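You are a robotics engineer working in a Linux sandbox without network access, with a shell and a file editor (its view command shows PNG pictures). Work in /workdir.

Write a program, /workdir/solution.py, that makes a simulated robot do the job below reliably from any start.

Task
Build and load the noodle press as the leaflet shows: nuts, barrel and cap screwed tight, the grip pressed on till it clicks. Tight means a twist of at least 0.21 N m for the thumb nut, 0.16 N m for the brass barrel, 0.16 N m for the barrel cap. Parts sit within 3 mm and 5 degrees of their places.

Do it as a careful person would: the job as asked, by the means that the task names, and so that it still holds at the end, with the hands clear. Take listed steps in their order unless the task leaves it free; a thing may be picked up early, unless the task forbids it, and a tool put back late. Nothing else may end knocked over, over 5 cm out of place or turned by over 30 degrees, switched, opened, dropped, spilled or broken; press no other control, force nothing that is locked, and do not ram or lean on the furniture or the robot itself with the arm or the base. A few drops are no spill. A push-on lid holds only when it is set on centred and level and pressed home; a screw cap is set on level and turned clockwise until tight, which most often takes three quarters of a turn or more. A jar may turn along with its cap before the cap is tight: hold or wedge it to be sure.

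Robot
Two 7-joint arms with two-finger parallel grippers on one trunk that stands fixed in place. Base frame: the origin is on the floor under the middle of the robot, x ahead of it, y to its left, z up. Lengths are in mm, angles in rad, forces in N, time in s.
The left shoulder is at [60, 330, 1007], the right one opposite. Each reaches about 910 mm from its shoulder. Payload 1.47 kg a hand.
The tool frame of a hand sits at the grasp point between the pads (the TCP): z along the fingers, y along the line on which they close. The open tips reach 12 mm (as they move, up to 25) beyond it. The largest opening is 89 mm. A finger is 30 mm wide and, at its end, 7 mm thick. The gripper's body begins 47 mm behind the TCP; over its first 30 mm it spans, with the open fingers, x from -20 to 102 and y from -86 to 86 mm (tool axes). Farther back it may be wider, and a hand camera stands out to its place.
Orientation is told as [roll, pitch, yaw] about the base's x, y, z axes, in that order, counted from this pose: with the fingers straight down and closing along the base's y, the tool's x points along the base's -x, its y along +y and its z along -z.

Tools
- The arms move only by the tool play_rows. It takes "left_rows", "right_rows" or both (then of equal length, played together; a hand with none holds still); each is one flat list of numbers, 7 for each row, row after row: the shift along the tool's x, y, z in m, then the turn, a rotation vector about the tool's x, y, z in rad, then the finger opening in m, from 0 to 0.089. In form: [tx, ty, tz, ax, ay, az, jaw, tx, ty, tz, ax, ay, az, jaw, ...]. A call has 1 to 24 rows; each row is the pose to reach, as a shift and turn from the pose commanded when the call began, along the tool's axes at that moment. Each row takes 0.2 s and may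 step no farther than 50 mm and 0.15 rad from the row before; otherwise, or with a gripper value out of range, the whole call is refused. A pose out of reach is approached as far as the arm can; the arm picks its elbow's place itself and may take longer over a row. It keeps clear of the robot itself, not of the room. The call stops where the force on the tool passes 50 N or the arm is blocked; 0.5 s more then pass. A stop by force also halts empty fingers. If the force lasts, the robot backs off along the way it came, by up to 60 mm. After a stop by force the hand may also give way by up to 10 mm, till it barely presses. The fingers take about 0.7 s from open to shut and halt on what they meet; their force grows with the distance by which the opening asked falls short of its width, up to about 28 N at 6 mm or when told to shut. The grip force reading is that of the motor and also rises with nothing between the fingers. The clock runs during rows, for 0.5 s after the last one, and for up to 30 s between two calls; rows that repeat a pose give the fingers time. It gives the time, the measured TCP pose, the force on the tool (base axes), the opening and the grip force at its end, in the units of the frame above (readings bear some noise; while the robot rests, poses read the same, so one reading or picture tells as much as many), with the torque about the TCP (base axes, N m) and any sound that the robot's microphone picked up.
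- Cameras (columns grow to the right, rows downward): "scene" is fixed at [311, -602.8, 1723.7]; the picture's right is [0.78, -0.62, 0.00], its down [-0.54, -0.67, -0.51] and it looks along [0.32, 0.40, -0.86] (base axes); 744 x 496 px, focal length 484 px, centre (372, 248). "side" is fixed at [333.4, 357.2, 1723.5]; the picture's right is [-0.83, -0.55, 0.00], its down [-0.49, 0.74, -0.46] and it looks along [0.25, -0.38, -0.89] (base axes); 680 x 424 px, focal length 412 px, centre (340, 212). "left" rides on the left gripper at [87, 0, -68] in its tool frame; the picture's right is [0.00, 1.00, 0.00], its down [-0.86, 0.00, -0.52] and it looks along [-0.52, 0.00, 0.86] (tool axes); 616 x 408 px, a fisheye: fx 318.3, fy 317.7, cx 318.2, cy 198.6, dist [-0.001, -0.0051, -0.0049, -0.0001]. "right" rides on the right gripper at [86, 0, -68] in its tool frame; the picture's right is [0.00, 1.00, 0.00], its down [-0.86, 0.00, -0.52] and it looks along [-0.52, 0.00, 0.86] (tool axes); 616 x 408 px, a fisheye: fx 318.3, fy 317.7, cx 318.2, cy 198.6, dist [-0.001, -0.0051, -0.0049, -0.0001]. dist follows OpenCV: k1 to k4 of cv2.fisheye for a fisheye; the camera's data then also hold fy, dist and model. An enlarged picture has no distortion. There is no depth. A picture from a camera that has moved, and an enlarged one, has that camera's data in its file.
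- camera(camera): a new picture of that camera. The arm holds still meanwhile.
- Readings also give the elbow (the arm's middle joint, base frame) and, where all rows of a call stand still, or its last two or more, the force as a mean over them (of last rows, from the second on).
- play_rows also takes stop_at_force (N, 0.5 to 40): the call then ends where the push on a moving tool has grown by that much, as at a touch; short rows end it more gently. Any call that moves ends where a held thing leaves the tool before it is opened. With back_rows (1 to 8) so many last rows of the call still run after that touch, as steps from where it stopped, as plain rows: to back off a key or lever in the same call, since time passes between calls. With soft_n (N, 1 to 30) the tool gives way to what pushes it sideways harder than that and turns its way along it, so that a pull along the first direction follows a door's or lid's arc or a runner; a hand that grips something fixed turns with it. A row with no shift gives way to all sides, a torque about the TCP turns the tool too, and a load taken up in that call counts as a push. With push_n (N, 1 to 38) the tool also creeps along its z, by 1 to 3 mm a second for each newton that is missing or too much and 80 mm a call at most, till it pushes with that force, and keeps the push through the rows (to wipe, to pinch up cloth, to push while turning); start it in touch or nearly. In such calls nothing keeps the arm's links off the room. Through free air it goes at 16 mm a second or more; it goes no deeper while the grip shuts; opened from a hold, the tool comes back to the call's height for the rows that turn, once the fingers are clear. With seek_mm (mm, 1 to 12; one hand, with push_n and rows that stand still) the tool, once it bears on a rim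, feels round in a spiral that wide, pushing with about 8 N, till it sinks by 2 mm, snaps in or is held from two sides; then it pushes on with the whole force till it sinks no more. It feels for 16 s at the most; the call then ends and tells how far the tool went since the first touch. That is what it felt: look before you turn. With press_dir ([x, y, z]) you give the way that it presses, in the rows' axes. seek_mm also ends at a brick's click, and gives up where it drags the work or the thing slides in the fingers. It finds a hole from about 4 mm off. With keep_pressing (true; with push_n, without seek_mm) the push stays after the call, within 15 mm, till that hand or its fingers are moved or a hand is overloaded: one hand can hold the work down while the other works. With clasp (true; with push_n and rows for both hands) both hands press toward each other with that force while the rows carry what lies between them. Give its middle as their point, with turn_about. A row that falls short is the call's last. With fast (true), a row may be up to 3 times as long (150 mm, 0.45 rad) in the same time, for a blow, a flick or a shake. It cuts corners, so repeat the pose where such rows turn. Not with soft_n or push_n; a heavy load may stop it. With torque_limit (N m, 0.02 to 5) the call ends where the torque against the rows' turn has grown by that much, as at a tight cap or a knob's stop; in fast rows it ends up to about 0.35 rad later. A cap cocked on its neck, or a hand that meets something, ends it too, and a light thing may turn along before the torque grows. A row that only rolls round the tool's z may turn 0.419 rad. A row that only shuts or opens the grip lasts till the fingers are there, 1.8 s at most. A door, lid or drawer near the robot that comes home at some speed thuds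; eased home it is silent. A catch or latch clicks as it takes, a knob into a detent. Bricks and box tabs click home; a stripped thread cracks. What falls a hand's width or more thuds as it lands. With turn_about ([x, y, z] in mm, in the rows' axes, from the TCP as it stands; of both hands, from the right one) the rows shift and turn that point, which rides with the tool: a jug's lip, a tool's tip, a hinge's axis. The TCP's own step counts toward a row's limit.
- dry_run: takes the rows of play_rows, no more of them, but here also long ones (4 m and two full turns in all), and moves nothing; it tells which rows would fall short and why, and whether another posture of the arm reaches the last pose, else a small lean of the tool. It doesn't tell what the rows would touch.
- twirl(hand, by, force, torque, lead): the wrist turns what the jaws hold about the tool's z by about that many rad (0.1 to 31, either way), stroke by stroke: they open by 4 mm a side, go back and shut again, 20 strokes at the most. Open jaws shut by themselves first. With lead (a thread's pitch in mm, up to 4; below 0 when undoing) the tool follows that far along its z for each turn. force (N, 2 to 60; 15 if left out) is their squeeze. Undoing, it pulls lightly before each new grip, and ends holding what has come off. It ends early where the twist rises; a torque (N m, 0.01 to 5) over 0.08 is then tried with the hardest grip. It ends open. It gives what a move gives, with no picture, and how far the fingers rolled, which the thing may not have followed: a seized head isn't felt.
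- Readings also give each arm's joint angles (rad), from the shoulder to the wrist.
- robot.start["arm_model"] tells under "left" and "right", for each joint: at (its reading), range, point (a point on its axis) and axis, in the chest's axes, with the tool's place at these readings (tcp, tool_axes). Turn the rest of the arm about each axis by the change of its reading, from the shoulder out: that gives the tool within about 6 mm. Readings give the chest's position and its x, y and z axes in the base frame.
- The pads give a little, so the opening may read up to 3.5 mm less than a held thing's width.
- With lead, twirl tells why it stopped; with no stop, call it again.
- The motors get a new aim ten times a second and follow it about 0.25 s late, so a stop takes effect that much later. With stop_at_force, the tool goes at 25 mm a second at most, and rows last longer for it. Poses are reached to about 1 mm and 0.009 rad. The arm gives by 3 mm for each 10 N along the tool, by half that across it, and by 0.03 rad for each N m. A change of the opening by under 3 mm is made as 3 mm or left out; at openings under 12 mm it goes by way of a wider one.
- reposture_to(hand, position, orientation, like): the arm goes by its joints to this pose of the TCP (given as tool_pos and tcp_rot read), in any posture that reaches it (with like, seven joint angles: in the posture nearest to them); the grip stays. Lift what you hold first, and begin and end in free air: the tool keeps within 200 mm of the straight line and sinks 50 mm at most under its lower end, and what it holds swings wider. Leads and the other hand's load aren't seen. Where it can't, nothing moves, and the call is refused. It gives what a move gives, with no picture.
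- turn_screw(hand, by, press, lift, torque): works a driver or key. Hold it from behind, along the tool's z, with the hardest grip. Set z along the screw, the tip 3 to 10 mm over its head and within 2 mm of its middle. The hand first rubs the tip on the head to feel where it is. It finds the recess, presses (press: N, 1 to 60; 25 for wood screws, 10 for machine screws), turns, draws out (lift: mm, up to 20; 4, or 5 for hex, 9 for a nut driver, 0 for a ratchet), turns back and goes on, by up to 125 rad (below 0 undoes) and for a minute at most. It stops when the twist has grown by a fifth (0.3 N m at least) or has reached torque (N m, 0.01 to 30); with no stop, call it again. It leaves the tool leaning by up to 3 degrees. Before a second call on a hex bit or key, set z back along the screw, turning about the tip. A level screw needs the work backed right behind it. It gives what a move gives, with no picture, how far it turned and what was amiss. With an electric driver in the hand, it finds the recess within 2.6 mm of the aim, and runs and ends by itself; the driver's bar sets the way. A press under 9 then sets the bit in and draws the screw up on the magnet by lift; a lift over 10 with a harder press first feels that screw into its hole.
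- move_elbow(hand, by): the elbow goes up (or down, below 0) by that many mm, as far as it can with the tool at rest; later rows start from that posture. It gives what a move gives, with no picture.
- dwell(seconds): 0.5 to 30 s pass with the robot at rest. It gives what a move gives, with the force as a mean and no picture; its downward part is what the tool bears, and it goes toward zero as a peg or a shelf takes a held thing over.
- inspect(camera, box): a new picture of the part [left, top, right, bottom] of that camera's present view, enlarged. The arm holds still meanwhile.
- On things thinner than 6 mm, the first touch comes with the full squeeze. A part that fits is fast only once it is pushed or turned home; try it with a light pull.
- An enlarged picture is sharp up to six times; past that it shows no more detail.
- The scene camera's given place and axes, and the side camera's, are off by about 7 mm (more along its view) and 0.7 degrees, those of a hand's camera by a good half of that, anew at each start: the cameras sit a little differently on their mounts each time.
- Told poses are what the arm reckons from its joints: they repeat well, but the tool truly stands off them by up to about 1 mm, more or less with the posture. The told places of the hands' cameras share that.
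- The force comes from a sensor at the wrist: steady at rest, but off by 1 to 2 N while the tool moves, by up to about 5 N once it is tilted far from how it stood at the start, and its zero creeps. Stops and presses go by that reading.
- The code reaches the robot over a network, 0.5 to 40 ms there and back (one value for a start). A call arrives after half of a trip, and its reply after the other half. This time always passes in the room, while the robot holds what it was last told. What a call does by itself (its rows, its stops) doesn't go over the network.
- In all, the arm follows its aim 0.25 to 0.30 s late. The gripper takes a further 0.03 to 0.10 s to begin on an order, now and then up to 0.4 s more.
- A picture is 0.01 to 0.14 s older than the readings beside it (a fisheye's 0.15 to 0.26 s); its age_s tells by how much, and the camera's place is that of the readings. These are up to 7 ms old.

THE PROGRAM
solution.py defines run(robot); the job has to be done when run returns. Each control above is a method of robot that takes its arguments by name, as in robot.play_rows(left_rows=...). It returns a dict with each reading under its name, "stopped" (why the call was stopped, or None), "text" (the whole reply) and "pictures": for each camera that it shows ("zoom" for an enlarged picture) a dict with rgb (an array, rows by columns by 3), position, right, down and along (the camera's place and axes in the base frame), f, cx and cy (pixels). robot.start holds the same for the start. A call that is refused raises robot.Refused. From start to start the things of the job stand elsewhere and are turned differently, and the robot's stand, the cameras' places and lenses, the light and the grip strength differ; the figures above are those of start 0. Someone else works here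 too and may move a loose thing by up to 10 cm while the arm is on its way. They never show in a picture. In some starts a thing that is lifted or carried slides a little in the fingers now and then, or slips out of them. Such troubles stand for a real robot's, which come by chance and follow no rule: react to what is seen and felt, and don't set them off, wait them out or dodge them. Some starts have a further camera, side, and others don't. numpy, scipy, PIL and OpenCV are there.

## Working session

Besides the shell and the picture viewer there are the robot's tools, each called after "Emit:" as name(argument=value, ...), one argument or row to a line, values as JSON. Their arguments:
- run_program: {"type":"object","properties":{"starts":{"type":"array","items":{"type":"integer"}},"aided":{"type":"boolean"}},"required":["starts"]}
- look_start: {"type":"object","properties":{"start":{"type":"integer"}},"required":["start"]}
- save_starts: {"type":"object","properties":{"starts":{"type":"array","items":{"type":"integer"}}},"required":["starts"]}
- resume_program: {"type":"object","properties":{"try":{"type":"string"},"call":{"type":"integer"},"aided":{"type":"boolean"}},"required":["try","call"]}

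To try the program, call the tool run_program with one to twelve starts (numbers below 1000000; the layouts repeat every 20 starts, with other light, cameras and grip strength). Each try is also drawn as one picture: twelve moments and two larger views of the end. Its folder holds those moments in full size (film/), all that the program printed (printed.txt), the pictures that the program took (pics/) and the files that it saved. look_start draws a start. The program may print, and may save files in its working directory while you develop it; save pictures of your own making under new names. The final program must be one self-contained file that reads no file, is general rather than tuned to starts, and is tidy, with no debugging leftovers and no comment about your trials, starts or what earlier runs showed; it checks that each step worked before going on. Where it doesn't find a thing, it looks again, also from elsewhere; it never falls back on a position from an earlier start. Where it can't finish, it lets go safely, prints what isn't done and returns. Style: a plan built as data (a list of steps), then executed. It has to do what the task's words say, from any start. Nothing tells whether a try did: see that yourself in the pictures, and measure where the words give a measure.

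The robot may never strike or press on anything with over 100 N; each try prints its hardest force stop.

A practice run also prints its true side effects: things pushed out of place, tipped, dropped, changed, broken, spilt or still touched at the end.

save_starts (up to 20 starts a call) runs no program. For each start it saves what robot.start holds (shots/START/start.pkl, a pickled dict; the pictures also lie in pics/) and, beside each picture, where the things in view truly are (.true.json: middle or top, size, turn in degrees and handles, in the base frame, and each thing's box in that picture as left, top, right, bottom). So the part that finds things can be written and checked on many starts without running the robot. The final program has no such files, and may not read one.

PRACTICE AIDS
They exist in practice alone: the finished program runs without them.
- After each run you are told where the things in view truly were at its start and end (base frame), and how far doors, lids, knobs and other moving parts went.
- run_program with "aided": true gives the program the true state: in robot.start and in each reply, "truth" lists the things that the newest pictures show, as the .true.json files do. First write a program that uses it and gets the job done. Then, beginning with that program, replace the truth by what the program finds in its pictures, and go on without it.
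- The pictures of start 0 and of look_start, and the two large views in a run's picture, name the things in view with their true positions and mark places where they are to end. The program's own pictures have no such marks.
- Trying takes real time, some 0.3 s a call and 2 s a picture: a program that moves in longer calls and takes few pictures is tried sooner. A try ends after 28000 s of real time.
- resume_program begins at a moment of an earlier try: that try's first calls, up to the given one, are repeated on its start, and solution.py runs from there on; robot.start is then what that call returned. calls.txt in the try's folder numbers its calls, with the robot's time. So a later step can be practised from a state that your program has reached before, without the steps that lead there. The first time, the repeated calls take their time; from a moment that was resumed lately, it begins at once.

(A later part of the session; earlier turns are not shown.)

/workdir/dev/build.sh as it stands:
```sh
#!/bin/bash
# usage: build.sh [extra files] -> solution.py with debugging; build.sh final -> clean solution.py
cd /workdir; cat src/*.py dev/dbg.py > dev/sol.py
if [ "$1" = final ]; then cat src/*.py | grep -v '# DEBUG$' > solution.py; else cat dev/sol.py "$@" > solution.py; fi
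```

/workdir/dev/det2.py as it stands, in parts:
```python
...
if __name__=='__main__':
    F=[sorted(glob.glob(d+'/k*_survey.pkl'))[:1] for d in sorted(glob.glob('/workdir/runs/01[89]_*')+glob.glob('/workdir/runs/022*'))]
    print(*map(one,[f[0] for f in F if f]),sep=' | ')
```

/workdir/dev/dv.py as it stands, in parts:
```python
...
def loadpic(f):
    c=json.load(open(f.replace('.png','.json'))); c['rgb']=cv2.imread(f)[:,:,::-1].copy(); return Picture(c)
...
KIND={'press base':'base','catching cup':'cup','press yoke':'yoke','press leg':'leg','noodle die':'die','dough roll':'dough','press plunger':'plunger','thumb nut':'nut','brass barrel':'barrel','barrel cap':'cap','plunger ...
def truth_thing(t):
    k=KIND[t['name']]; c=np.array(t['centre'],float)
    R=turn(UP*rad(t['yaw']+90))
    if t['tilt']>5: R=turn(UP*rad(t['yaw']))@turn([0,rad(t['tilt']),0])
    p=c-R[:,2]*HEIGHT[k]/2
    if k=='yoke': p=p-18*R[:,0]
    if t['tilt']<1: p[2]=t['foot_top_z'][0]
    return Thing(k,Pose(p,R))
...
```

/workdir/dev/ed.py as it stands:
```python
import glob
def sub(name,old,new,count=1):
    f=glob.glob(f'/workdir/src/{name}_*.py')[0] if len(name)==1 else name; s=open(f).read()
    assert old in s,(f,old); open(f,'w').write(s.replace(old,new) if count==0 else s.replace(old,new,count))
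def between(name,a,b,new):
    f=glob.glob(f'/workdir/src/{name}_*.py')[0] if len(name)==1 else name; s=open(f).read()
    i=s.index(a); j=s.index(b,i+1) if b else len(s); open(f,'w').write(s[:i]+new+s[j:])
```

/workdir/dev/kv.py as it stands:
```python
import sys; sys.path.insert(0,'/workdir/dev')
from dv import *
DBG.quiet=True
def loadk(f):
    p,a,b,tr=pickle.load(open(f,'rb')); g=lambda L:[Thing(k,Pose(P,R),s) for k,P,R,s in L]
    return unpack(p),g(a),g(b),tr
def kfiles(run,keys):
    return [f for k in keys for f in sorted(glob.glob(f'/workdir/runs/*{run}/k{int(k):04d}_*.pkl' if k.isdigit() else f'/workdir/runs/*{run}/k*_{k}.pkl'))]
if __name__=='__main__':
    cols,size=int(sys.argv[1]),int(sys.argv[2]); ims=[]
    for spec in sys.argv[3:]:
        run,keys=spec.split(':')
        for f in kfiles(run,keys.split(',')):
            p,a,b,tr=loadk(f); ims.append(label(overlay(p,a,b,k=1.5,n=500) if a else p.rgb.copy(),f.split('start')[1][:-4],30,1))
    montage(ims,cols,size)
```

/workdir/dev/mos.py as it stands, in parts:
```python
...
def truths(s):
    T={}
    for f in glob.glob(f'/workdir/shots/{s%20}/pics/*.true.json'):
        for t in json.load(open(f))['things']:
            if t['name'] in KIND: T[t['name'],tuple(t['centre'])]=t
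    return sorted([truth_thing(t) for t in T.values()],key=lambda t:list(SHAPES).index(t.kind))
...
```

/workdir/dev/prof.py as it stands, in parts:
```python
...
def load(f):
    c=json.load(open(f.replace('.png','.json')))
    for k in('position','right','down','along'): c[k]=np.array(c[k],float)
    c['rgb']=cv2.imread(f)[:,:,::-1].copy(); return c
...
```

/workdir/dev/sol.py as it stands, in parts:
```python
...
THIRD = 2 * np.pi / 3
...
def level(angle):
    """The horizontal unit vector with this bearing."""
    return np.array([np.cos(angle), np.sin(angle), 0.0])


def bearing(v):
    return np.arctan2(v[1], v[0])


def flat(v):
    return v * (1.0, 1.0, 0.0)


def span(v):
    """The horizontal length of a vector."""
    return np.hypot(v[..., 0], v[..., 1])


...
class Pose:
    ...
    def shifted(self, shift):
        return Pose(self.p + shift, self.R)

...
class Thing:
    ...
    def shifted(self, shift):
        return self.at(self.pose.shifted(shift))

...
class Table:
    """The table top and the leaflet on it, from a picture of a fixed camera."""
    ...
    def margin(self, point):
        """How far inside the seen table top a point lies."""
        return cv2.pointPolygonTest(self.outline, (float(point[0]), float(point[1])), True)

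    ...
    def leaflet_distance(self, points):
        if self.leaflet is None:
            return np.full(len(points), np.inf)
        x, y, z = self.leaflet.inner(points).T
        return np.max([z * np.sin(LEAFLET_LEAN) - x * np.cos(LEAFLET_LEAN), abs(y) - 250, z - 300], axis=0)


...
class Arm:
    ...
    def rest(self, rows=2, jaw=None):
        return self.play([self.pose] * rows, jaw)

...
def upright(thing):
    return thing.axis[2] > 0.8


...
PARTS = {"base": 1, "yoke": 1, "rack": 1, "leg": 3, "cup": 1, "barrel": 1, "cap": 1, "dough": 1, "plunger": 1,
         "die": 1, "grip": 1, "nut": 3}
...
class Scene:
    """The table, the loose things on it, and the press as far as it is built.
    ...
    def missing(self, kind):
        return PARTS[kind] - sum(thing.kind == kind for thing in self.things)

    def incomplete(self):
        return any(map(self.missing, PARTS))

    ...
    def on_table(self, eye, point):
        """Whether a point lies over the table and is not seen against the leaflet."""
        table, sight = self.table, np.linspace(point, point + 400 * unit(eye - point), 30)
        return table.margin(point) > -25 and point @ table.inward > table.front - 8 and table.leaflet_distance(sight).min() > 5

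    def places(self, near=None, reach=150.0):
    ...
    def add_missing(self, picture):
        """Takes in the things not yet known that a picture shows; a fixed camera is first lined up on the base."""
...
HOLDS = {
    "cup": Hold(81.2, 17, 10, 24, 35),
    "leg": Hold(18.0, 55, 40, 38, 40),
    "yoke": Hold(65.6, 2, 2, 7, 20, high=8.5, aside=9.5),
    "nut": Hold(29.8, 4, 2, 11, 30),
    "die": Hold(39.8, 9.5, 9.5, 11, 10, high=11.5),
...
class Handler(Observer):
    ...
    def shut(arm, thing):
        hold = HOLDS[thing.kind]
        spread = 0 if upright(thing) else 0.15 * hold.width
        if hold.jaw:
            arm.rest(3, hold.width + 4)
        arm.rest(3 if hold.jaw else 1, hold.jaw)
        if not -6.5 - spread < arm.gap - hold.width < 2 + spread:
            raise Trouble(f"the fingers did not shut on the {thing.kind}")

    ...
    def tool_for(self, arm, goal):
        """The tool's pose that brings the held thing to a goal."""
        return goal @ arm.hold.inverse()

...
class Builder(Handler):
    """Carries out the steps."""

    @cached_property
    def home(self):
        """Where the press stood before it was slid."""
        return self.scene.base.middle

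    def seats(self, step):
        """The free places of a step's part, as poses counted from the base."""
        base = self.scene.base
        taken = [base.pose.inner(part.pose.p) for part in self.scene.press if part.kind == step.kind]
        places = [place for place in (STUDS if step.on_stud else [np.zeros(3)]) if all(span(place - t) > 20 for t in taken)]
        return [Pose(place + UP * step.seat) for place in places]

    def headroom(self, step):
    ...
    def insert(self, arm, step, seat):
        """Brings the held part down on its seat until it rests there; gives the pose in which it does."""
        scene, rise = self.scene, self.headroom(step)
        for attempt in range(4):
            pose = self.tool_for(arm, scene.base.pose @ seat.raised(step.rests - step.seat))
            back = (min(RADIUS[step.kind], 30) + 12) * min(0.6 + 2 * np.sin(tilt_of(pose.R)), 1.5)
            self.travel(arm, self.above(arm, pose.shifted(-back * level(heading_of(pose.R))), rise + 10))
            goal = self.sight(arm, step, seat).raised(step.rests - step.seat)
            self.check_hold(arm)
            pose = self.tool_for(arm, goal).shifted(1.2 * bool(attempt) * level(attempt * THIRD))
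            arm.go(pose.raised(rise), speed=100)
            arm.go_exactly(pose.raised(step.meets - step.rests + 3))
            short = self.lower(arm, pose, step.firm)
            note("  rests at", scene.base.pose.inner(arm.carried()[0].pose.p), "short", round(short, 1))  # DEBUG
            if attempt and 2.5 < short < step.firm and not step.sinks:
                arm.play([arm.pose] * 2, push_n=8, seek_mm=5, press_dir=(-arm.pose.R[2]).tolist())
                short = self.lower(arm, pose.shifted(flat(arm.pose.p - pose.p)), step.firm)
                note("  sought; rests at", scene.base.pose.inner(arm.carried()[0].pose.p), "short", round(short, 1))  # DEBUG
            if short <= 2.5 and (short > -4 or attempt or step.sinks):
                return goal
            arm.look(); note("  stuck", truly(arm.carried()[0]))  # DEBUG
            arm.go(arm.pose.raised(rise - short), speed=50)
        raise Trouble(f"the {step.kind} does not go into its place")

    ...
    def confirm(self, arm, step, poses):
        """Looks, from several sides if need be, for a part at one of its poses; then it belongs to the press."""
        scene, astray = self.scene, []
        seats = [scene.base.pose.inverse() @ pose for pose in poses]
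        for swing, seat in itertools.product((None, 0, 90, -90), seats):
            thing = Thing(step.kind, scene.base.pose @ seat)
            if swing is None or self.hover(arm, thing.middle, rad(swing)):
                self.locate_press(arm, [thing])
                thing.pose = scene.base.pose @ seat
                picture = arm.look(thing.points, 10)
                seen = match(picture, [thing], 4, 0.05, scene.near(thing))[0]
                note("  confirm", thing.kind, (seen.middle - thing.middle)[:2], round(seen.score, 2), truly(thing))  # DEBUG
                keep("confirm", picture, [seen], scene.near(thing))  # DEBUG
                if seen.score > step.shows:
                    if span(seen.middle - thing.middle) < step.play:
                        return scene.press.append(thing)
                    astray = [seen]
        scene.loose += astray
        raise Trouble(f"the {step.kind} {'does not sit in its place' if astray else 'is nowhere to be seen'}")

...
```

```bash
cd /workdir/dev && export OMP_NUM_THREADS=1 && cat > tab.py <<'E'
import sys; sys.path.insert(0,'/workdir/dev')
from kv import *
import re
truth={}
for s in range(20):
    tr=json.load(open(f'/workdir/shots/{s}/pics/000_scene.true.json')); truth[s]=tr
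print(type(truth[0]), (truth[0] if isinstance(truth[0],dict) else truth[0][0]).keys())
fs={}
for f in glob.glob('/workdir/runs/*/pics/000_scene.png'): fs.setdefault(int(re.search(r'start(\d+)',f)[1]),f)
for f in glob.glob('/workdir/shots/*/pics/000_scene.png'): fs[int(f.split('/')[3])]=f
rows=[]
for s,f in sorted(fs.items(),key=lambda k:(k[0]%20,k[0])):
    tb=Table(loadpic(f))
    tf=f.replace('.png','.true.json')
    if not glob.glob(tf):
        k=sorted(glob.glob(f.split('pics')[0]+'k*_survey.pkl'))
        if not k: continue
        tr=pickle.load(open(k[0],'rb'))[3]
    else: tr=json.load(open(tf))
    tr=tr['things'] if isinstance(tr,dict) and 'things' in tr else tr
    P=[np.array(t['centre'],float) for t in tr if t['name'] in KIND]
    if not P: continue
    print(s,'ang %.1f front %.0f ends %.0f %.0f len %.0f'%(np.degrees(bearing(tb.inward)),tb.front,*tb.ends,np.diff(tb.ends)[0]),'mindepth %.0f minmargin %.0f endroom %.0f'%(min(p@tb.inward-tb.front for p in P),min(map(tb.margin,P)),min(min(p@tb.along-tb.ends[0],tb.ends[1]-p@tb.along) for p in P)),'leaf',tb.leaflet and ('%.0f %.0f %.0f'%(tb.leaflet.p@tb.inward-tb.front,tb.leaflet.p@tb.along,np.degrees(bearing(tb.leaflet.R[:,0])))))
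E
python tab.py
```

```text
<class 'dict'> dict_keys(['time_s', 'things'])
0 ang 0.1 front 479 ends -803 394 len 1196 mindepth 44 minmargin 48 endroom 93 leaf 468 -147 4
60 ang 3.3 front 451 ends -822 318 len 1140 mindepth 56 minmargin 52 endroom 50 leaf 480 -226 3
80 ang 0.2 front 483 ends -807 378 len 1186 mindepth 40 minmargin 38 endroom 78 leaf 463 -160 4
140 ang 0.1 front 471 ends -787 393 len 1180 mindepth 53 minmargin 53 endroom 92 leaf 476 -145 4
1000 ang -0.1 front 490 ends -844 371 len 1215 mindepth 33 minmargin 33 endroom 69 leaf 471 -181 5
1 ang -44.9 front 490 ends -783 462 len 1245 mindepth 8 minmargin 10 endroom 101 leaf 452 36 -47
61 ang -45.0 front 477 ends -708 494 len 1202 mindepth 22 minmargin 18 endroom 133 leaf 445 70 -46
101 ang -45.2 front 489 ends -760 477 len 1237 mindepth 12 minmargin 11 endroom 112 leaf 451 42 -46
121 ang -44.6 front 484 ends -713 483 len 1196 mindepth 12 minmargin 13 endroom 127 leaf 440 49 -46
161 ang -44.4 front 486 ends -740 460 len 1200 mindepth 8 minmargin -58 endroom 106 leaf 440 34 -46
1001 ang -45.2 front 475 ends -702 484 len 1186 mindepth 25 minmargin 25 endroom 120 leaf 435 68 -46
1021 ang -44.4 front 482 ends -738 485 len 1223 mindepth 12 minmargin 13 endroom 132 leaf 445 50 -44
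1041 ang -44.9 front 473 ends -712 494 len 1205 mindepth 26 minmargin 25 endroom 133 leaf 443 62 -47
1061 ang -44.4 front 486 ends -705 482 len 1187 mindepth 9 minmargin 9 endroom 128 leaf 438 61 -45
2 ang 0.2 front 491 ends -889 333 len 1221 mindepth 27 minmargin 27 endroom 73 leaf 478 -221 -3
82 ang 0.2 front 463 ends -798 318 len 1116 mindepth 55 minmargin 52 endroom 59 leaf 483 -221 -3
102 ang 0.7 front 488 ends -880 335 len 1215 mindepth 32 minmargin 32 endroom 81 leaf 475 -221 -2
142 ang -0.6 front 477 ends -852 347 len 1199 mindepth 37 minmargin 38 endroom 77 leaf 474 -197 -4
162 ang 0.2 front 489 ends -883 323 len 1207 mindepth 29 minmargin 28 endroom 63 leaf 466 -240 -3
1002 ang -0.2 front 489 ends -802 332 len 1134 mindepth 27 minmargin 27 endroom 68 leaf 478 -210 -3
3 ang 0.3 front 484 ends -771 424 len 1195 mindepth 61 minmargin 62 endroom 77 leaf 419 -105 5
123 ang -0.8 front 496 ends -700 438 len 1138 mindepth 57 minmargin 57 endroom 79 leaf 419 -85 4
163 ang 0.4 front 477 ends -731 417 len 1149 mindepth 68 minmargin 65 endroom 72 leaf 420 -101 6
1003 ang 0.1 front 490 ends -647 438 len 1085 mindepth 56 minmargin 57 endroom 89 leaf 419 -92 6
4 ang 0.1 front 460 ends -756 444 len 1200 mindepth 83 minmargin 78 endroom 96 leaf 446 61 -4
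64 ang 0.0 front 495 ends -710 450 len 1160 mindepth 48 minmargin -11 endroom 101 leaf 460 82 -3
84 ang -0.1 front 500 ends -749 436 len 1185 mindepth 43 minmargin 45 endroom 87 leaf 445 79 -4
124 ang -0.6 front 472 ends -820 432 len 1252 mindepth 69 minmargin 57 endroom 77 leaf 458 62 -4
164 ang 0.2 front 483 ends -747 433 len 1180 mindepth 60 minmargin 58 endroom 86 leaf 444 82 -4
1004 ang -0.0 front 480 ends -790 430 len 1220 mindepth 63 minmargin 10 endroom 81 leaf 458 48 -3
5 ang -0.1 front 485 ends -639 406 len 1045 mindepth 54 minmargin 54 endroom 137 leaf 458 -77 -0
85 ang -0.0 front 475 ends -845 385 len 1230 mindepth 63 minmargin 66 endroom 117 leaf 458 -117 -0
145 ang -0.5 front 488 ends -762 376 len 1137 mindepth 51 minmargin 55 endroom 103 leaf 456 -100 -0
1005 ang -0.7 front 488 ends -822 386 len 1208 mindepth 52 minmargin 52 endroom 110 leaf 457 -108 -1
6 ang -0.0 front 485 ends -724 471 len 1195 mindepth 29 minmargin 33 endroom 124 leaf 443 8 -6
86 ang 0.1 front 489 ends -802 429 len 1230 mindepth 25 minmargin 28 endroom 84 leaf 449 -42 -5
126 ang 0.5 front 494 ends -834 419 len 1253 mindepth 19 minmargin 21 endroom 78 leaf 453 -63 -5
1006 ang 1.2 front 490 ends -758 418 len 1176 mindepth 21 minmargin 4 endroom 85 leaf 432 -29 -6
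7 ang -0.2 front 494 ends -636 444 len 1080 mindepth 18 minmargin 16 endroom 83 leaf 437 -159 1
127 ang 0.7 front 456 ends -768 456 len 1224 mindepth 49 minmargin 49 endroom 106 leaf 444 -156 1
1007 ang 0.8 front 483 ends -769 395 len 1164 mindepth 22 minmargin 5 endroom 46 leaf 439 -195 -0
8 ang 0.2 front 483 ends -874 337 len 1211 mindepth 46 minmargin 44 endroom 106 leaf 479 -206 -3
88 ang 0.6 front 477 ends -705 347 len 1053 mindepth 49 minmargin 48 endroom 121 leaf 484 -193 -3
108 ang -0.4 front 490 ends -846 313 len 1159 mindepth 41 minmargin 42 endroom 75 leaf 469 -195 -3
148 ang 0.2 front 473 ends -852 338 len 1190 mindepth 55 minmargin 54 endroom 107 leaf 472 -200 -3
1008 ang 0.1 front 480 ends -761 328 len 1090 mindepth 49 minmargin 49 endroom 96 leaf 486 -206 -2
9 ang -0.1 front 485 ends -709 406 len 1115 mindepth 89 minmargin 14 endroom 17 leaf 484 -14 -2
129 ang -0.1 front 489 ends -713 412 len 1125 mindepth 85 minmargin 21 endroom 22 leaf 471 -13 -2
1009 ang -0.1 front 475 ends -778 423 len 1201 mindepth 99 minmargin 31 endroom 32 leaf 484 -20 -2
10 ang 1.0 front 464 ends -844 301 len 1145 mindepth 54 minmargin 55 endroom 57 leaf 464 -144 -0
90 ang -0.1 front 480 ends -772 316 len 1089 mindepth 37 minmargin 37 endroom 59 leaf 453 -128 -0
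110 ang -0.5 front 473 ends -864 345 len 1209 mindepth 43 minmargin 42 endroom 84 leaf 463 -115 -0
150 ang -0.4 front 493 ends -853 349 len 1201 mindepth 23 minmargin 23 endroom 89 leaf 458 -104 -1
1010 ang -0.5 front 498 ends -799 341 len 1140 mindepth 19 minmargin 19 endroom 79 leaf 459 -118 0
11 ang -0.0 front 490 ends -779 431 len 1210 mindepth 19 minmargin 19 endroom 113 leaf 447 -37 -2
131 ang 0.3 front 495 ends -778 421 len 1200 mindepth 15 minmargin 14 endroom 107 leaf 445 -45 -2
12 ang -0.5 front 481 ends -556 446 len 1001 mindepth 19 minmargin 18 endroom 70 leaf 464 51 -1
92 ang 0.5 front 493 ends -782 434 len 1216 mindepth 2 minmargin 2 endroom 68 leaf 467 13 1
132 ang 0.0 front 490 ends -691 440 len 1130 mindepth 8 minmargin 8 endroom 69 leaf 465 44 -1
13 ang 0.3 front 478 ends -810 377 len 1188 mindepth 83 minmargin 46 endroom 45 leaf 478 -62 -3
133 ang 0.6 front 485 ends -871 372 len 1244 mindepth 78 minmargin 43 endroom 43 leaf 484 -98 -2
14 ang -45.0 front 481 ends -704 491 len 1195 mindepth 36 minmargin 34 endroom 104 leaf 459 -23 -43
114 ang -44.9 front 469 ends -701 494 len 1195 mindepth 47 minmargin 42 endroom 108 leaf 462 -14 -43
134 ang -43.8 front 490 ends -761 471 len 1232 mindepth 26 minmargin 26 endroom 97 leaf 470 -48 -41
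1014 ang -45.4 front 505 ends -735 488 len 1223 mindepth 11 minmargin 13 endroom 97 leaf 465 -29 -43
1034 ang -45.3 front 476 ends -654 484 len 1138 mindepth 41 minmargin 39 endroom 94 leaf 463 8 -43
1054 ang -44.9 front 481 ends -740 473 len 1213 mindepth 35 minmargin 35 endroom 87 leaf 457 -34 -43
15 ang 0.6 front 469 ends -794 418 len 1212 mindepth 44 minmargin 44 endroom 52 leaf 458 -105 -4
75 ang 0.1 front 495 ends -756 429 len 1185 mindepth 22 minmargin 22 endroom 56 leaf 449 -93 -5
95 ang -0.1 front 474 ends -763 453 len 1216 mindepth 44 minmargin 42 endroom 77 leaf 463 -73 -5
115 ang 0.8 front 457 ends -599 473 len 1071 mindepth 54 minmargin 52 endroom 109 leaf 469 -73 -4
155 ang -0.5 front 460 ends -770 440 len 1209 mindepth 61 minmargin 56 endroom 60 leaf 452 -94 -5
16 ang -0.2 front 494 ends -607 428 len 1035 mindepth 59 minmargin 61 endroom 73 leaf 450 -2 4
96 ang -0.7 front 481 ends -785 433 len 1218 mindepth 68 minmargin 67 endroom 74 leaf 468 -19 3
156 ang -0.2 front 489 ends -721 450 len 1171 mindepth 64 minmargin 64 endroom 95 leaf 460 6 5
17 ang -44.6 front 490 ends -731 481 len 1212 mindepth 69 minmargin 70 endroom 81 leaf 471 -132 -39
117 ang -45.5 front 485 ends -632 482 len 1114 mindepth 75 minmargin 71 endroom 72 leaf 459 -95 -39
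157 ang -44.2 front 472 ends -737 474 len 1211 mindepth 86 minmargin 46 endroom 78 leaf 469 -132 -38
1017 ang -45.0 front 467 ends -714 491 len 1205 mindepth 92 minmargin 83 endroom 86 leaf 463 -107 -39
1037 ang -44.9 front 483 ends -702 486 len 1188 mindepth 77 minmargin 76 endroom 83 leaf 462 -114 -39
1057 ang -44.8 front 484 ends -710 475 len 1185 mindepth 75 minmargin 43 endroom 72 leaf 456 -118 -39
18 ang -1.2 front 483 ends -737 378 len 1115 mindepth 22 minmargin 26 endroom 81 leaf 465 -136 -8
98 ang -0.2 front 479 ends -688 411 len 1099 mindepth 31 minmargin 31 endroom 127 leaf 463 -118 -8
158 ang -1.2 front 472 ends -782 389 len 1171 mindepth 33 minmargin 33 endroom 92 leaf 452 -131 -9
19 ang 0.2 front 484 ends -768 342 len 1109 mindepth 47 minmargin 46 endroom 71 leaf 480 -113 3
99 ang -0.7 front 484 ends -865 348 len 1213 mindepth 48 minmargin 49 endroom 67 leaf 477 -109 3
159 ang 0.1 front 475 ends -822 343 len 1165 mindepth 56 minmargin 56 endroom 71 leaf 466 -109 3
```

```bash
cd /workdir/dev && export OMP_NUM_THREADS=1 && cp -r ../src ../src_038 && python - <<'E'
from ed import *
sub('g','''        return table.margin(point) > -25 and point @ table.inward > table.front - 8 and table.leaflet_distance(sight).min() > 5
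''','''        beyond = max(table.ends[0] - point @ table.along, point @ table.along - table.ends[1])
        return beyond < 50 and point @ table.inward > table.front - 15 and table.leaflet_distance(sight).min() > 5
''')
E
./build.sh; cat > reg.py <<'E'
import sys; sys.path.insert(0,'/workdir/dev')
from kv import *
import re
fs={}
for f in sorted(glob.glob('/workdir/runs/*/pics/000_scene.png')):
    d=f.split('pics')[0]
    if glob.glob(d+'k00[01]*_survey.pkl'): fs[int(re.search(r'start(\d+)',f)[1])]=d
for s,d in sorted(fs.items()):
    if sys.argv[1:] and str(s) not in sys.argv[1:]: continue
    S=Scene(Table(loadpic(d+'pics/000_scene.png'))); t0=time.time(); TR={}; n=0
    for f in sorted(glob.glob(d+'k00[012]*_survey.pkl')):
        p,_,_,tr=loadk(f)
        if p.tool or not S.incomplete(): break
        p.pose=p.raw; S.add_missing(p); n+=1
        for t in tr: TR[(t['name'],tuple(t['centre']))]=t
    bad=[]
    for t in S.things:
        e=min([span(t.middle-truth_thing(x).middle) for x in TR.values() if KIND.get(x['name'])==t.kind] or [999])
        if e>35: bad.append((t.kind,round(e),round(t.score,2)))
    print(s,n,'missing',[k for k in PARTS if S.missing(k)],'false',bad,'%.0fs'%(time.time()-t0),flush=True)
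E
python reg.py > /tmp/reg.txt; wc -l /tmp/reg.txt; grep -v 'missing \[\] false \[\]' /tmp/reg.txt; grep '^161' /tmp/reg.txt
```

```text
Still running in the background as job /tmp/bash_jobs.1000/84c9c9a4ebb3 (pid 12536).
```

```bash
cd /workdir && awk '/==== step 0/,/==== step 1$/' runs/038_start161/log.txt | grep -v 'update\|gone\|travel\|move_elbow' | cut -c1-190 | head -120
```

```text
[73 143s] ==== step 0
[73 143s] pick cup right cost 17 swing, tilt [20.  0.]
[78 166s]   measure cup [-0.7 -0.3] 0.86 (belief-truth [ 1.1 -1.1 -0.5] z[740.0, 771.0] yaw 46.0 tilt 0)
[80 169s]   measure cup [0.2 0.3] 0.74 (belief-truth [ 1.3 -0.8 -0.5] z[740.0, 771.0] yaw 46.0 tilt 0)
[82 172s]   grasp cup gap 80.0 grip 27.6 force [-0.2  0.2  0.1] off [ 0.36 -0.35 -0.75]
[84 174s]   hold cup gap 80.0 (belief-truth [ 1.  -0.6 -0.2] z[774.0, 805.0] yaw 46.0 tilt 0)
[87 178s]   press [-0.65  0.12] 0.71 -131.4 (belief-truth [ 1.  -1.9  0. ] z[740.0, 858.0] yaw -131.0 tilt 0)
[88 178s]   hold cup gap 79.5 (belief-truth [ 2.  -1.8  0.7] z[877.0, 918.0] yaw 76.0 tilt 5)
[93 190s]   lower: above 3.3 aside [ 0.85 -0.66] push [-0.3 -0.1  1.2] True
[94 191s]   lower: above 3.3 aside [ 0.35 -0.26] push [0.  0.  1.1] True
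[95 193s]   lower: above 3.4 aside [0.35 0.24] push [-0.3  0.1  1.3] True
[95 193s]   rests at [ 0.16  0.39 19.4 ] short 3.4
[96 193s]   stuck (belief-truth [ 2.3 -1.7  0.9] z[754.0, 794.0] yaw 78.0 tilt 5)
[100 198s]   press [ 0.1  -0.21] 0.73 -131.4 (belief-truth [ 1.1 -2.1  0. ] z[740.0, 858.0] yaw -131.0 tilt 0)
[101 198s]   hold cup gap 79.5 (belief-truth [ 2.2 -1.4  1. ] z[878.0, 919.0] yaw 78.0 tilt 5)
[106 210s]   lower: above 5.0 aside [ 0.56 -0.24] push [-0.1 -0.1  0.2] True
[107 211s]   lower: above 4.9 aside [-0.24  0.36] push [-0.2  0.6  0.8] True
[107 211s]   rests at [-1.64  0.56 20.9 ] short 4.9
[108 228s]    > play_rows the right tool went since the first touch: [5.6, 1.8, -0.2]
[109 230s]   lower: above 4.7 aside [-0.9 -0.4] push [ 1.3 -3.  -7.1] True
[110 231s]   lower: above 4.8 aside [-0.8   0.45] push [ 1.1 -3.2 -7.6] True
[110 231s]   sought; rests at [ 1.56  4.49 20.8 ] short 4.8
[111 231s]   stuck (belief-truth [ 2.2 -1.8  1.3] z[753.0, 798.0] yaw 78.0 tilt 8)
[115 236s]   press [-0.16  0.09] 0.73 -131.4 (belief-truth [ 1.  -1.9  0. ] z[740.0, 858.0] yaw -131.0 tilt 0)
[116 236s]   hold cup gap 79.2 (belief-truth [ 2.4 -1.8  0.8] z[874.0, 921.0] yaw 78.0 tilt 8)
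[120 247s]   lower: above 4.7 aside [ 0.36 -0.13] push [0.  0.  0.7] True
[121 248s]   lower: above 4.6 aside [ 0.66 -0.13] push [ 0.7 -0.4  0.9] True
[122 250s]   lower: above 4.8 aside [ 0.86 -0.23] push [-0.2  0.1  1.4] True
[122 250s]   rests at [ 0.99 -0.9  20.8 ] short 4.8
[123 267s]    > play_rows the right tool went since the first touch: [5.9, 2.6, -0.2]
[124 268s]   lower: above 4.3 aside [-0.6 -0.9] push [ 2.4 -3.4 -8.6] True
[125 269s]   lower: above 4.6 aside [-0.56  0.01] push [ 2.2 -3.6 -8.8] True
[125 269s]   sought; rests at [ 3.73  3.61 20.6 ] short 4.6
[126 269s]   stuck (belief-truth [ 2.2 -1.7  0.1] z[752.0, 799.0] yaw 79.0 tilt 8)
[130 274s]   press [ 0.24 -0.26] 0.72 -131.5 (belief-truth [ 0.9 -2.1  0. ] z[740.0, 858.0] yaw -131.0 tilt 0)
[131 274s]   hold cup gap 78.9 (belief-truth [ 1.4 -2.6  0.6] z[875.0, 921.0] yaw 78.0 tilt 8)
[136 286s]   lower: above 4.5 aside [-0.34  0.11] push [-0.2  0.   0.7] True
[137 288s]   lower: above 4.4 aside [0.06 0.11] push [-0.2  0.3  0.9] True
[137 288s]   rests at [ 1.09  0.94 20.4 ] short 4.4
[138 305s]    > play_rows the right tool went since the first touch: [-1.3, 6.1, -0.3]
[139 306s]   lower: above 4.3 aside [0.  1.2] push [ 1.4  0.5 -6.3] True
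[140 307s]   lower: above 4.5 aside [-0.4  1.3] push [ 2.2  0.1 -7.8] True
[140 307s]   sought; rests at [-4.18  5.66 20.5 ] short 4.5
[141 307s]   stuck (belief-truth [ 2.4 -2.1  1. ] z[753.0, 798.0] yaw 79.0 tilt 8)
[142 311s] TROUBLE the cup does not go into its place
[149 322s]   hold cup gap 78.9 (belief-truth [-1.4 -1.   0.5] z[762.0, 808.0] yaw -33.0 tilt 8)
[150 326s]   lower: above 4.4 aside [-0.11 -0.31] push [ 0.1 -0.2 -0.2] False
[151 328s]   lower: above 4.0 aside [-0.11 -0.41] push [ 0.3 -0.1  0.6] True
[152 329s]   lower: above 4.3 aside [-0.41 -0.51] push [0.6 0.  1. ] True
[154 332s] pick cup right cost 18 swing, tilt [0. 0.]
[157 334s]   measure cup [0.1 0.3] 0.87 (belief-truth [-0.2 -2.  -0.5] z[740.0, 771.0] yaw -33.0 tilt 0)
[159 337s]   measure cup [-0.   0.4] 0.69 (belief-truth [-0.2 -1.6 -0.5] z[740.0, 771.0] yaw -33.0 tilt 0)
[161 340s]   grasp cup gap 79.5 grip 27.6 force [-0.1  0.1 -0.3] off [ 0.34  0.23 -0.05]
[163 342s]   hold cup gap 79.5 (belief-truth [ 0.3 -1.6  0.3] z[775.0, 806.0] yaw -33.0 tilt 0)
[167 349s]   press [ 0.17 -0.09] 0.73 -131.4 (belief-truth [ 1. -2.  0.] z[740.0, 858.0] yaw -131.0 tilt 0)
[168 349s]   SLID cup [-1.   -1.31 -0.12] 0.71
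[168 349s]   hold cup gap 79.5 (belief-truth [ 2.4 -0.  -0.2] z[882.0, 913.0] yaw 79.0 tilt 0)
[173 362s]   lower: above 0.1 aside [-0.15 -0.28] push [0.2 0.1 0.8] True
[173 362s]   rests at [ 0.11 -0.32 16.09] short 0.1
[176 366s]   press [0.51 0.15] 0.75 -131.6 (belief-truth [ 1.5 -1.9  0. ] z[740.0, 858.0] yaw -131.0 tilt 0)
[177 366s]   confirm cup [-1.27 -2.03] 0.77 (belief-truth [ 2.5  0.1 -0.5] z[756.0, 787.0] yaw 79.0 tilt 0)
[179 370s]   press [-0.5  0. ] 0.68 -131.3 (belief-truth [ 1.  -1.9  0. ] z[740.0, 858.0] yaw -131.0 tilt 0)
[180 370s]   confirm cup [-0.99 -2.39] 0.89 (belief-truth [ 2.   0.1 -0.5] z[756.0, 787.0] yaw 79.0 tilt 0)
[182 374s]   press [ 0.27 -0.04] 0.79 -131.4 (belief-truth [ 1.2 -1.9  0. ] z[740.0, 858.0] yaw -131.0 tilt 0)
[183 374s]   confirm cup [-1.24 -2.25] 0.57 (belief-truth [ 2.2  0.1 -0.5] z[756.0, 787.0] yaw 79.0 tilt 0)
[186 381s]   press [-0.02  0.09] 0.66 -131.1 (belief-truth [ 1.2 -1.8  0. ] z[740.0, 858.0] yaw -131.0 tilt 0)
[187 381s]   confirm cup [-1.28 -2.28] 0.68 (belief-truth [ 2.2  0.2 -0.5] z[756.0, 787.0] yaw 79.0 tilt 0)
[187 381s] TROUBLE the cup does not sit in its place
[188 383s] pick cup right cost 38 swing, tilt [50.  0.]
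[191 388s]   measure cup [-0.3 -0.3] 0.57 (belief-truth [ 1.1 -2.  -0.5] z[756.0, 787.0] yaw 79.0 tilt 0)
[193 392s]   measure cup [-0.   0.4] 0.74 (belief-truth [ 1.1 -1.6 -0.5] z[756.0, 787.0] yaw 79.0 tilt 0)
[195 395s]   grasp cup gap 80.3 grip 27.8 force [-0.7  0.5 -0.1] off [ 0.05 -0.07  0.25]
[197 397s]   hold cup gap 80.3 (belief-truth [ 0.3 -1.   0.4] z[791.0, 822.0] yaw 79.0 tilt 0)
[200 402s]   press [ 0.13 -0.06] 0.7 -131.5 (belief-truth [ 1.  -1.6  0. ] z[740.0, 858.0] yaw -131.0 tilt 0)
[201 402s]   hold cup gap 80.3 (belief-truth [1.2 0.3 0.3] z[882.0, 914.0] yaw -42.0 tilt 0)
[206 414s]   lower: above 0.2 aside [-0.24 -0.69] push [ 0.5 -0.4  1. ] True
[206 414s]   rests at [ 0.37 -0.69 16.2 ] short 0.2
[209 419s]   press [ 0.22 -0.26] 0.69 -131.2 (belief-truth [ 1.2 -1.8  0. ] z[740.0, 858.0] yaw -131.0 tilt 0)
[210 419s]   confirm cup [-0.43 -2.35] 0.77 (belief-truth [ 1.2  0.2 -0.5] z[756.0, 787.0] yaw -41.0 tilt 0)
[212 422s]   press [-0.18  0.1 ] 0.71 -131.4 (belief-truth [ 1.1 -1.7  0. ] z[740.0, 858.0] yaw -131.0 tilt 0)
[213 422s]   confirm cup [-0.25 -2.21] 0.7 (belief-truth [ 1.1  0.3 -0.5] z[756.0, 787.0] yaw -41.0 tilt 0)
[215 427s]   press [ 0.18 -0.19] 0.78 -131.4 (belief-truth [ 1.2 -1.9  0. ] z[740.0, 858.0] yaw -131.0 tilt 0)
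[216 427s]   confirm cup [-0.41 -1.98] 0.5 (belief-truth [ 1.2  0.1 -0.5] z[756.0, 787.0] yaw -41.0 tilt 0)
[219 434s]   press [ 0.17 -0.05] 0.68 -131.0 (belief-truth [ 1.4 -1.9  0. ] z[740.0, 858.0] yaw -131.0 tilt 0)
[220 434s]   confirm cup [-0.47 -2.17] 0.7 (belief-truth [ 1.4  0.1 -0.5] z[756.0, 787.0] yaw -41.0 tilt 0)
[220 434s] TROUBLE the cup does not sit in its place
[221 435s] pick cup right cost 39 swing, tilt [50.  0.]
[224 441s]   measure cup [-0.3 -0.1] 0.83 (belief-truth [ 1.2 -1.6 -0.5] z[756.0, 787.0] yaw -41.0 tilt 0)
[226 445s]   measure cup [-0.5  0.4] 0.69 (belief-truth [ 0.7 -1.3 -0.5] z[756.0, 787.0] yaw -41.0 tilt 0)
[228 448s]   grasp cup gap 81.5 grip 27.9 force [-0.1  0.   0.1] off [-0.24  0.02  0.25]
[230 450s]   hold cup gap 81.5 (belief-truth [ 0.6 -0.5 -0. ] z[791.0, 822.0] yaw -41.0 tilt 0)
[233 455s]   press [0.15 0.08] 0.7 -131.5 (belief-truth [ 1.1 -1.7  0. ] z[740.0, 858.0] yaw -131.0 tilt 0)
[234 455s]   hold cup gap 81.5 (belief-truth [ 0.6 -0.3  0.6] z[882.0, 914.0] yaw -162.0 tilt 0)
[239 467s]   lower: above 0.4 aside [ 0.92 -0.51] push [-0.3  0.1  0.8] True
[239 467s]   rests at [ 1.04  0.2  16.4 ] short 0.4
[242 471s]   press [-0.22  0.15] 0.69 -131.3 (belief-truth [ 0.9 -1.6  0. ] z[740.0, 858.0] yaw -131.0 tilt 0)
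[243 471s]   confirm cup [ 0.69 -1.89] 0.89 (belief-truth [-0.1  0.4 -0.5] z[756.0, 787.0] yaw -162.0 tilt 0)
[245 475s]   press [-0.01 -0.22] 0.69 -131.4 (belief-truth [ 0.9 -1.8  0. ] z[740.0, 858.0] yaw -131.0 tilt 0)
[246 475s]   confirm cup [ 0.99 -1.57] 0.74 (belief-truth [-0.1  0.2 -0.5] z[756.0, 787.0] yaw -162.0 tilt 0)
[246 475s] ==== step 1
```

```bash
cd /workdir && grep -H "grasp dough" runs/0[23]*/log.txt | sed 's/runs.//; s/.log.txt.*grasp dough//' | cut -c1-100 | awk '{print $1,$3,$5}' | column -c 200; awk '/==== step 10/,/==== step 11/' runs/038_start161/log.txt | grep -v 'update\|gone\|travel\|move_elbow\|found' | cut -c1-190 | head -30;  awk '/==== step 10/,/==== step 11/' runs/038_start163/log.txt | grep -v 'update\|gone\|travel\|move_elbow\|found' | cut -c1-290 | head -14; cat /tmp/reg.txt | wc -l
```

```text
[729 1342s] ==== step 10
[729 1342s] pick dough right cost 1 swing, tilt [30.  0.]
[732 1347s]   measure dough [-0.1 -0.1] 0.89 (belief-truth [ 1.3 -1.7  0.4] z[740.0, 775.0] yaw -113.0 tilt 0)
[734 1351s]   measure dough [0.  0.2] 0.89 (belief-truth [ 1.3 -1.4  0.4] z[740.0, 775.0] yaw -113.0 tilt 0)
[737 1356s]    > play_rows stopped in row 3 (right hand): the held thing left the tool; the commanded pose is now the measured one
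[737 1356s]   grasp dough gap 35.7 grip 0.0 force [ 0.1 -0.2  0. ] off [ 0.14 -0.45 -0.04]
[740 1358s]   hold dough gap 35.7 (belief-truth [ 0.5 -1.2 35.5] z[740.0, 775.0] yaw -111.0 tilt 0)
[743 1363s]   press [-0.32  0.49] 0.52 -131.4 (belief-truth [ 1.5 -3.   0. ] z[740.0, 858.0] yaw -131.0 tilt 0)
[744 1363s] TROUBLE the dough slipped out of the fingers
[749 1374s]    > reposture_to 
[757 1382s] pick dough right cost 1 swing, tilt [30.  0.]
[760 1386s]   examine dough 0.64 [0.64] 0 (belief-truth [ 0.7 -2.   0.4] z[740.0, 775.0] yaw -111.0 tilt 0)
[761 1386s]   measure dough [-0.  -0.3] 0.65 (belief-truth [ 0.6 -2.5  0.4] z[740.0, 775.0] yaw -111.0 tilt 0)
[763 1391s]   measure dough [-0.1  0.1] 0.63 (belief-truth [ 0.4 -2.3  0.4] z[740.0, 775.0] yaw -111.0 tilt 0)
[766 1395s]    > play_rows stopped in row 3 (right hand): the held thing left the tool; the commanded pose is now the measured one
[766 1395s]   grasp dough gap 34.8 grip 0.1 force [ 0.  -0.5 -0.2] off [ 0.27 -0.19  0.16]
[769 1397s]   hold dough gap 35.1 (belief-truth [ 0.6 -0.8  0. ] z[774.0, 809.0] yaw -111.0 tilt 0)
[772 1402s]   press [-0.23  0.5 ] 0.52 -131.4 (belief-truth [ 1.2 -3.2  0. ] z[740.0, 858.0] yaw -131.0 tilt 0)
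[774 1402s]   hold dough gap 35.1 (belief-truth [ 0.9 -0.6 -0.2] z[944.0, 979.0] yaw -129.0 tilt 0)
[779 1412s]   lower: above 3.7 aside [0.03 0.4 ] push [ 0.1  0.2 -0.5] False
[780 1415s]   lower: above -7.0 aside [ 0.13 -0.3 ] push [0.4 0.2 0.3] True
[780 1415s]   rests at [  0.21  -0.16 160.  ] short -7.0
[783 1418s]   press [0.05 0.12] 0.55 -131.5 (belief-truth [ 1.3 -3.1  0. ] z[740.0, 858.0] yaw -131.0 tilt 0)
[784 1418s]   confirm dough [-2.7  -0.06] 0.78 (belief-truth [ 3.3 -2.1 -0.7] z[860.0, 895.0] yaw -137.0 tilt 0)
[786 1421s]   off centre [-3.28  0.07] 0.56 0.75 (belief-truth [ 0.8 -2.  -0.5] z[844.0, 919.0] yaw 129.0 tilt 0) (belief-truth [ 0.5 -1.9 -0.7] z[860.0, 895.0] yaw -137.0 tilt 0)
[791 1429s]    feel [-2.18 -0.24  3.12] [ 0.1 -0.4  0.1]
[792 1430s]    feel [-1.08 -0.14  2.82] [-0.1 -0.2  0.3]
[793 1431s]    feel [-2.08  0.66  1.72] [ 0.  -0.1 -0.2]
[794 1432s]    feel [-1.68 -0.74  2.02] [ 0.2 -0.3  0.1]
[795 1433s]    feel [-1.08  0.06  1.02] [ 0.1 -0.3  1. ]
[569 957s] ==== step 10
[569 957s] pick dough right cost 0 swing, tilt [0. 0.]
[572 964s]   measure dough [-0.1 -0. ] 0.88 (belief-truth [-0.9  0.1  0.4] z[740.0, 775.0] yaw 57.0 tilt 0)
[574 966s]   measure dough [ 0.  -0.2] 0.86 (belief-truth [-0.9 -0.   0.4] z[740.0, 775.0] yaw 57.0 tilt 0)
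[577 970s]    > play_rows stopped in row 3 (right hand): the held thing left the tool; the commanded pose is now the measured one
[577 970s] TROUBLE the fingers did not shut on the dough
[579 974s] pick dough right cost 0 swing, tilt [0. 0.]
[582 976s]   measure dough [-0.1 -0.1] 0.88 (belief-truth [-1.1 -0.3  0.4] z[740.0, 775.0] yaw 57.0 tilt 0)
[584 979s]   measure dough [ 0.2 -0. ] 0.85 (belief-truth [-0.8 -0.3  0.4] z[740.0, 775.0] yaw 57.0 tilt 0)
[587 983s]   grasp dough gap 34.0 grip 1.6 force [ 0.2 -0.8  0.1] off [ 1.21 -0.17 -0.84]
[590 985s]   hold dough gap 34.0 (belief-truth [-0.4 -0.8 -0. ] z[775.0, 810.0] yaw 57.0 tilt 0)
[594 992s]   press [ 0.08 -0.6 ] 0.54 -31.3 (belief-truth [-0.4  0.3  0. ] z[740.0, 858.0] yaw 89.0 tilt 0)
[596 992s]   hold dough gap 34.0 (belief-truth [-0.  -0.3  0.3] z[944.0, 979.0] yaw 88.0 tilt 0)
[601 1002s]   lower: above 4.6 aside [0.61 0.26] push [-0.1  0.3 -0.6] False
55bash: column: command not found
```

```bash
cat /tmp/bash_jobs.1000/84c9c9a4ebb3/stdout; cd /workdir && for f in runs/0[123]*/log.txt; do grep -B1 "grasp dough" $f | tr '\n' ' ' | sed -E 's/\[[0-9]+ [0-9]+s\]//g; s/> play_rows stopped in row ([0-9]).*one/L\1/; s/measure dough[^)]*\)//g; s/grasp dough gap//g; s/force \[[^]]*\] off \[[^]]*\]//g; s/ +/ /g' | sed "s|^|$(echo $f | sed -E 's/runs.([0-9]+)_start([0-9]+).*/\1_\2/'):|"; echo -n '; '; done
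```

```text
55 /tmp/reg.txt
2 1 missing [] false [('rack', 999, 0.79)] 10s
5 1 missing [] false [('rack', 999, 0.59)] 11s
6 1 missing [] false [('base', 37, 0.56), ('rack', 999, 0.5), ('cup', 42, 0.77), ('barrel', 38, 0.66), ('plunger', 36, 0.8), ('die', 42, 0.76), ('grip', 37, 0.8)] 10s
8 2 missing [] false [('rack', 999, 0.78)] 11s
17 1 missing [] false [('rack', 999, 0.66)] 10s
19 1 missing [] false [('rack', 999, 0.78)] 10s
60 1 missing [] false [('rack', 999, 0.49)] 9s
61 1 missing [] false [('rack', 999, 0.78)] 10s
64 2 missing [] false [('rack', 999, 0.58)] 10s
75 1 missing [] false [('rack', 999, 0.59)] 8s
80 1 missing [] false [('rack', 999, 0.49)] 9s
82 1 missing [] false [('rack', 999, 0.8)] 10s
84 1 missing [] false [('rack', 999, 0.58)] 10s
86 1 missing [] false [('rack', 999, 0.65)] 10s
88 1 missing [] false [('rack', 999, 0.64)] 16s
92 1 missing [] false [('rack', 999, 0.78)] 10s
95 1 missing [] false [('rack', 999, 0.65)] 9s
96 1 missing [] false [('rack', 999, 0.62)] 10s
99 1 missing [] false [('rack', 999, 0.7)] 10s
101 1 missing [] false [('rack', 999, 0.61)] 15s
102 1 missing [] false [('rack', 999, 0.57)] 13s
108 1 missing [] false [('rack', 999, 0.46)] 8s
110 1 missing [] false [('rack', 999, 0.78)] 8s
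114 1 missing [] false [('rack', 999, 0.72)] 10s
115 1 missing [] false [('yoke', 36, 0.54), ('rack', 999, 0.57), ('leg', 55, 0.84), ('leg', 36, 0.76), ('leg', 36, 0.76), ('nut', 38, 0.74), ('nut', 36, 0.65)] 13s
117 2 missing [] false [('rack', 999, 0.89)] 12s
121 1 missing [] false [('rack', 999, 0.69)] 9s
123 1 missing [] false [('rack', 999, 0.71)] 8s
124 1 missing [] false [('rack', 999, 0.5), ('plunger', 36, 0.57)] 10s
126 1 missing [] false [('rack', 999, 0.63), ('cup', 44, 0.53), ('barrel', 40, 0.6), ('plunger', 37, 0.71), ('die', 45, 0.52), ('grip', 42, 0.91)] 12s
127 1 missing [] false [('rack', 999, 0.57), ('leg', 41, 0.7), ('leg', 41, 0.68), ('leg', 41, 0.64), ('nut', 39, 0.82), ('nut', 37, 0.81)] 10s
129 1 missing [] false [('rack', 999, 0.46)] 8s
131 2 missing [] false [('rack', 999, 0.69)] 23s
132 1 missing [] false [('rack', 999, 0.74)] 10s
133 1 missing [] false [('rack', 999, 0.63), ('die', 36, 0.64), ('grip', 38, 0.71)] 14s
134 1 missing [] false [('rack', 999, 0.74)] 10s
140 1 missing [] false [('rack', 999, 0.73)] 7s
142 1 missing [] false [('rack', 999, 0.64)] 12s
145 1 missing [] false [('rack', 999, 0.73)] 11s
148 2 missing ['nut'] false [('rack', 999, 0.67)] 17s
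150 1 missing [] false [('rack', 999, 0.8)] 16s
155 1 missing [] false [('rack', 999, 0.66)] 17s
156 1 missing [] false [('rack', 999, 0.77)] 24s
157 1 missing [] false [('rack', 999, 0.69)] 15s
158 1 missing [] false [('rack', 999, 0.49)] 24s
159 1 missing [] false [('rack', 999, 0.52)] 29s
161 2 missing [] false [('rack', 999, 0.78)] 19s
162 1 missing [] false [('rack', 999, 0.82)] 29s
163 1 missing [] false [('rack', 999, 0.51)] 14s
164 1 missing [] false [('rack', 999, 0.58)] 16s
161 2 missing [] false [('rack', 999, 0.78)] 19s
; ; ; ; ; 014_17: 35.9 grip 0.7 ; ; ; ; 018_60: 36.0 grip 0.1 ; 018_61: 36.5 grip 0.7 ; 018_64: 36.0 grip 0.4 ; ; ; ; ; ; 019_82: 34.4 grip 2.7 ; 019_84: 34.8 grip 1.5 ; 019_85: 33.9 grip 1.7 -- L1 36.7 grip 0.0 ; 019_86: 33.9 grip 2.8 -- L1 35.3 grip 0.7 ; 019_88: L1 34.8 grip 1.2 ; 019_90: 31.5 grip 18.3 -- 33.6 grip 2.2 ; 019_92: 34.4 grip 3.1 ; ; ; 019_98: 34.0 grip 1.7 ; 019_99: 34.1 grip 2.3 -- 34.1 grip 1.8 ; ; 022_19: 34.0 grip 1.6 ; 022_2: 34.1 grip 1.7 ; 022_5: 35.3 grip 1.1 ; 022_8: L3 35.1 grip 1.6 ; ; 024_102: 34.0 grip 1.4 ; 024_108: 35.2 grip 0.9 ; 024_114: L3 35.5 grip 2.4 ; 024_117: 33.9 grip 1.7 ; ; 026_101: 33.9 grip 1.4 ; 026_102: 34.3 grip 1.2 ; 026_110: L3 35.3 grip 1.1 ; 026_114: 33.9 grip 2.2 ; 026_115: L3 35.1 grip 0.5 ; 026_117: 33.9 grip 0.9 ; 027_101: L3 34.8 grip 0.9 ; 027_102: L3 35.6 grip 1.5 ; 027_110: L3 35.3 grip 0.8 ; ; 027_117: 33.9 grip 1.2 ; ; ; 030_121: 33.6 grip 1.4 ; 030_123: 35.3 grip 0.6 ; 030_124: L3 35.0 grip 1.2 ; 030_126: L3 35.3 grip 3.2 ; 030_127: 33.9 grip 1.5 ; ; 030_131: 34.1 grip 1.2 ; 030_132: 34.7 grip 0.7 -- 33.9 grip 1.3 ; 030_133: 34.7 grip 1.0 ; 030_134: 34.0 grip 1.7 ; ; ; 037_140: L3 34.8 grip 1.0 ; ; 037_145: L3 35.2 grip 0.7 ; 037_148: 35.2 grip 1.2 ; 037_150: 33.7 grip 1.4 ; 037_155: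 L3 35.3 grip 0.6 ; 037_156: 34.6 grip 1.2 ; 037_157: 34.0 grip 1.6 ; 037_158: L3 35.6 grip 0.2 -- 35.1 grip 1.2 ; 037_159: L3 35.2 grip 0.1 -- 35.2 grip 0.9 ; 038_140: 34.3 grip 1.0 ; 038_155: L3 35.3 grip 0.5 ; 038_157: 34.8 grip 0.7 ; 038_158: L3 34.9 grip 0.1 ; 038_161: L3 34.8 grip 0.1 ; 038_162: 34.7 grip 0.5 ; 038_163: 34.0 grip 1.6 ; 038_164: 34.0 grip 1.1 ; 
```

```bash
cd /workdir/dev && export OMP_NUM_THREADS=1 && python - <<'E'
from ed import *
sub('j','''        hold = HOLDS[thing.kind]
        spread = 0 if upright(thing) else 0.15 * hold.width
        if hold.jaw:
            arm.rest(3, hold.width + 4)
        arm.rest(3 if hold.jaw else 1, hold.jaw)
''','''        """Shuts the fingers on a thing; on a soft one from close by, and anew if they halt too early."""
        hold = HOLDS[thing.kind]
        spread = 0 if upright(thing) else 0.15 * hold.width
        if hold.jaw:
            for closer in (0.0, 0.2, 0.4, 0.6):
                arm.rest(3, hold.width + 4)
                arm.rest(3, hold.jaw - closer)
                if arm.gap < hold.jaw + 0.5:
                    break
        else:
            arm.rest(1, 0)
''')
sub('k','''    """Carries out the steps."""

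''','''    """Carries out the steps."""

    def __init__(self, robot):
        super().__init__(robot)
        self.aim_off = dict.fromkeys(PARTS, np.zeros(3))

''')
sub('k','''            pose = self.tool_for(arm, goal).shifted(1.2 * bool(attempt) * level(attempt * THIRD))
''','''            pose = self.tool_for(arm, goal).shifted(self.aim_off[step.kind] + 1.2 * bool(attempt) * level(attempt * THIRD))
''')
sub('k','''        """Looks, from several sides if need be, for a part at one of its poses; then it belongs to the press."""
        scene, astray = self.scene, []
''','''        """Looks, from several sides if need be, for a part at one of its poses; then it belongs to the press.

        One that sits too far off counts as loose again, and half of its miss is allowed for the next time.
        """
        scene, astray, miss = self.scene, [], np.zeros(3)
''')
sub('k','''                    if span(seen.middle - thing.middle) < step.play:
                        return scene.press.append(thing)
                    astray = [seen]
        scene.loose += astray
''','''                    astray, miss = [seen], flat(seen.middle - thing.middle)
                    if span(miss) < step.play:
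                        return scene.press.append(thing)
        scene.loose += astray
        self.aim_off[step.kind] = self.aim_off[step.kind] - miss / 2 * (span(miss) < 3.5)
''')
E
./build.sh; cd ..; python -c "import solution"
```

```text
(no output)
```

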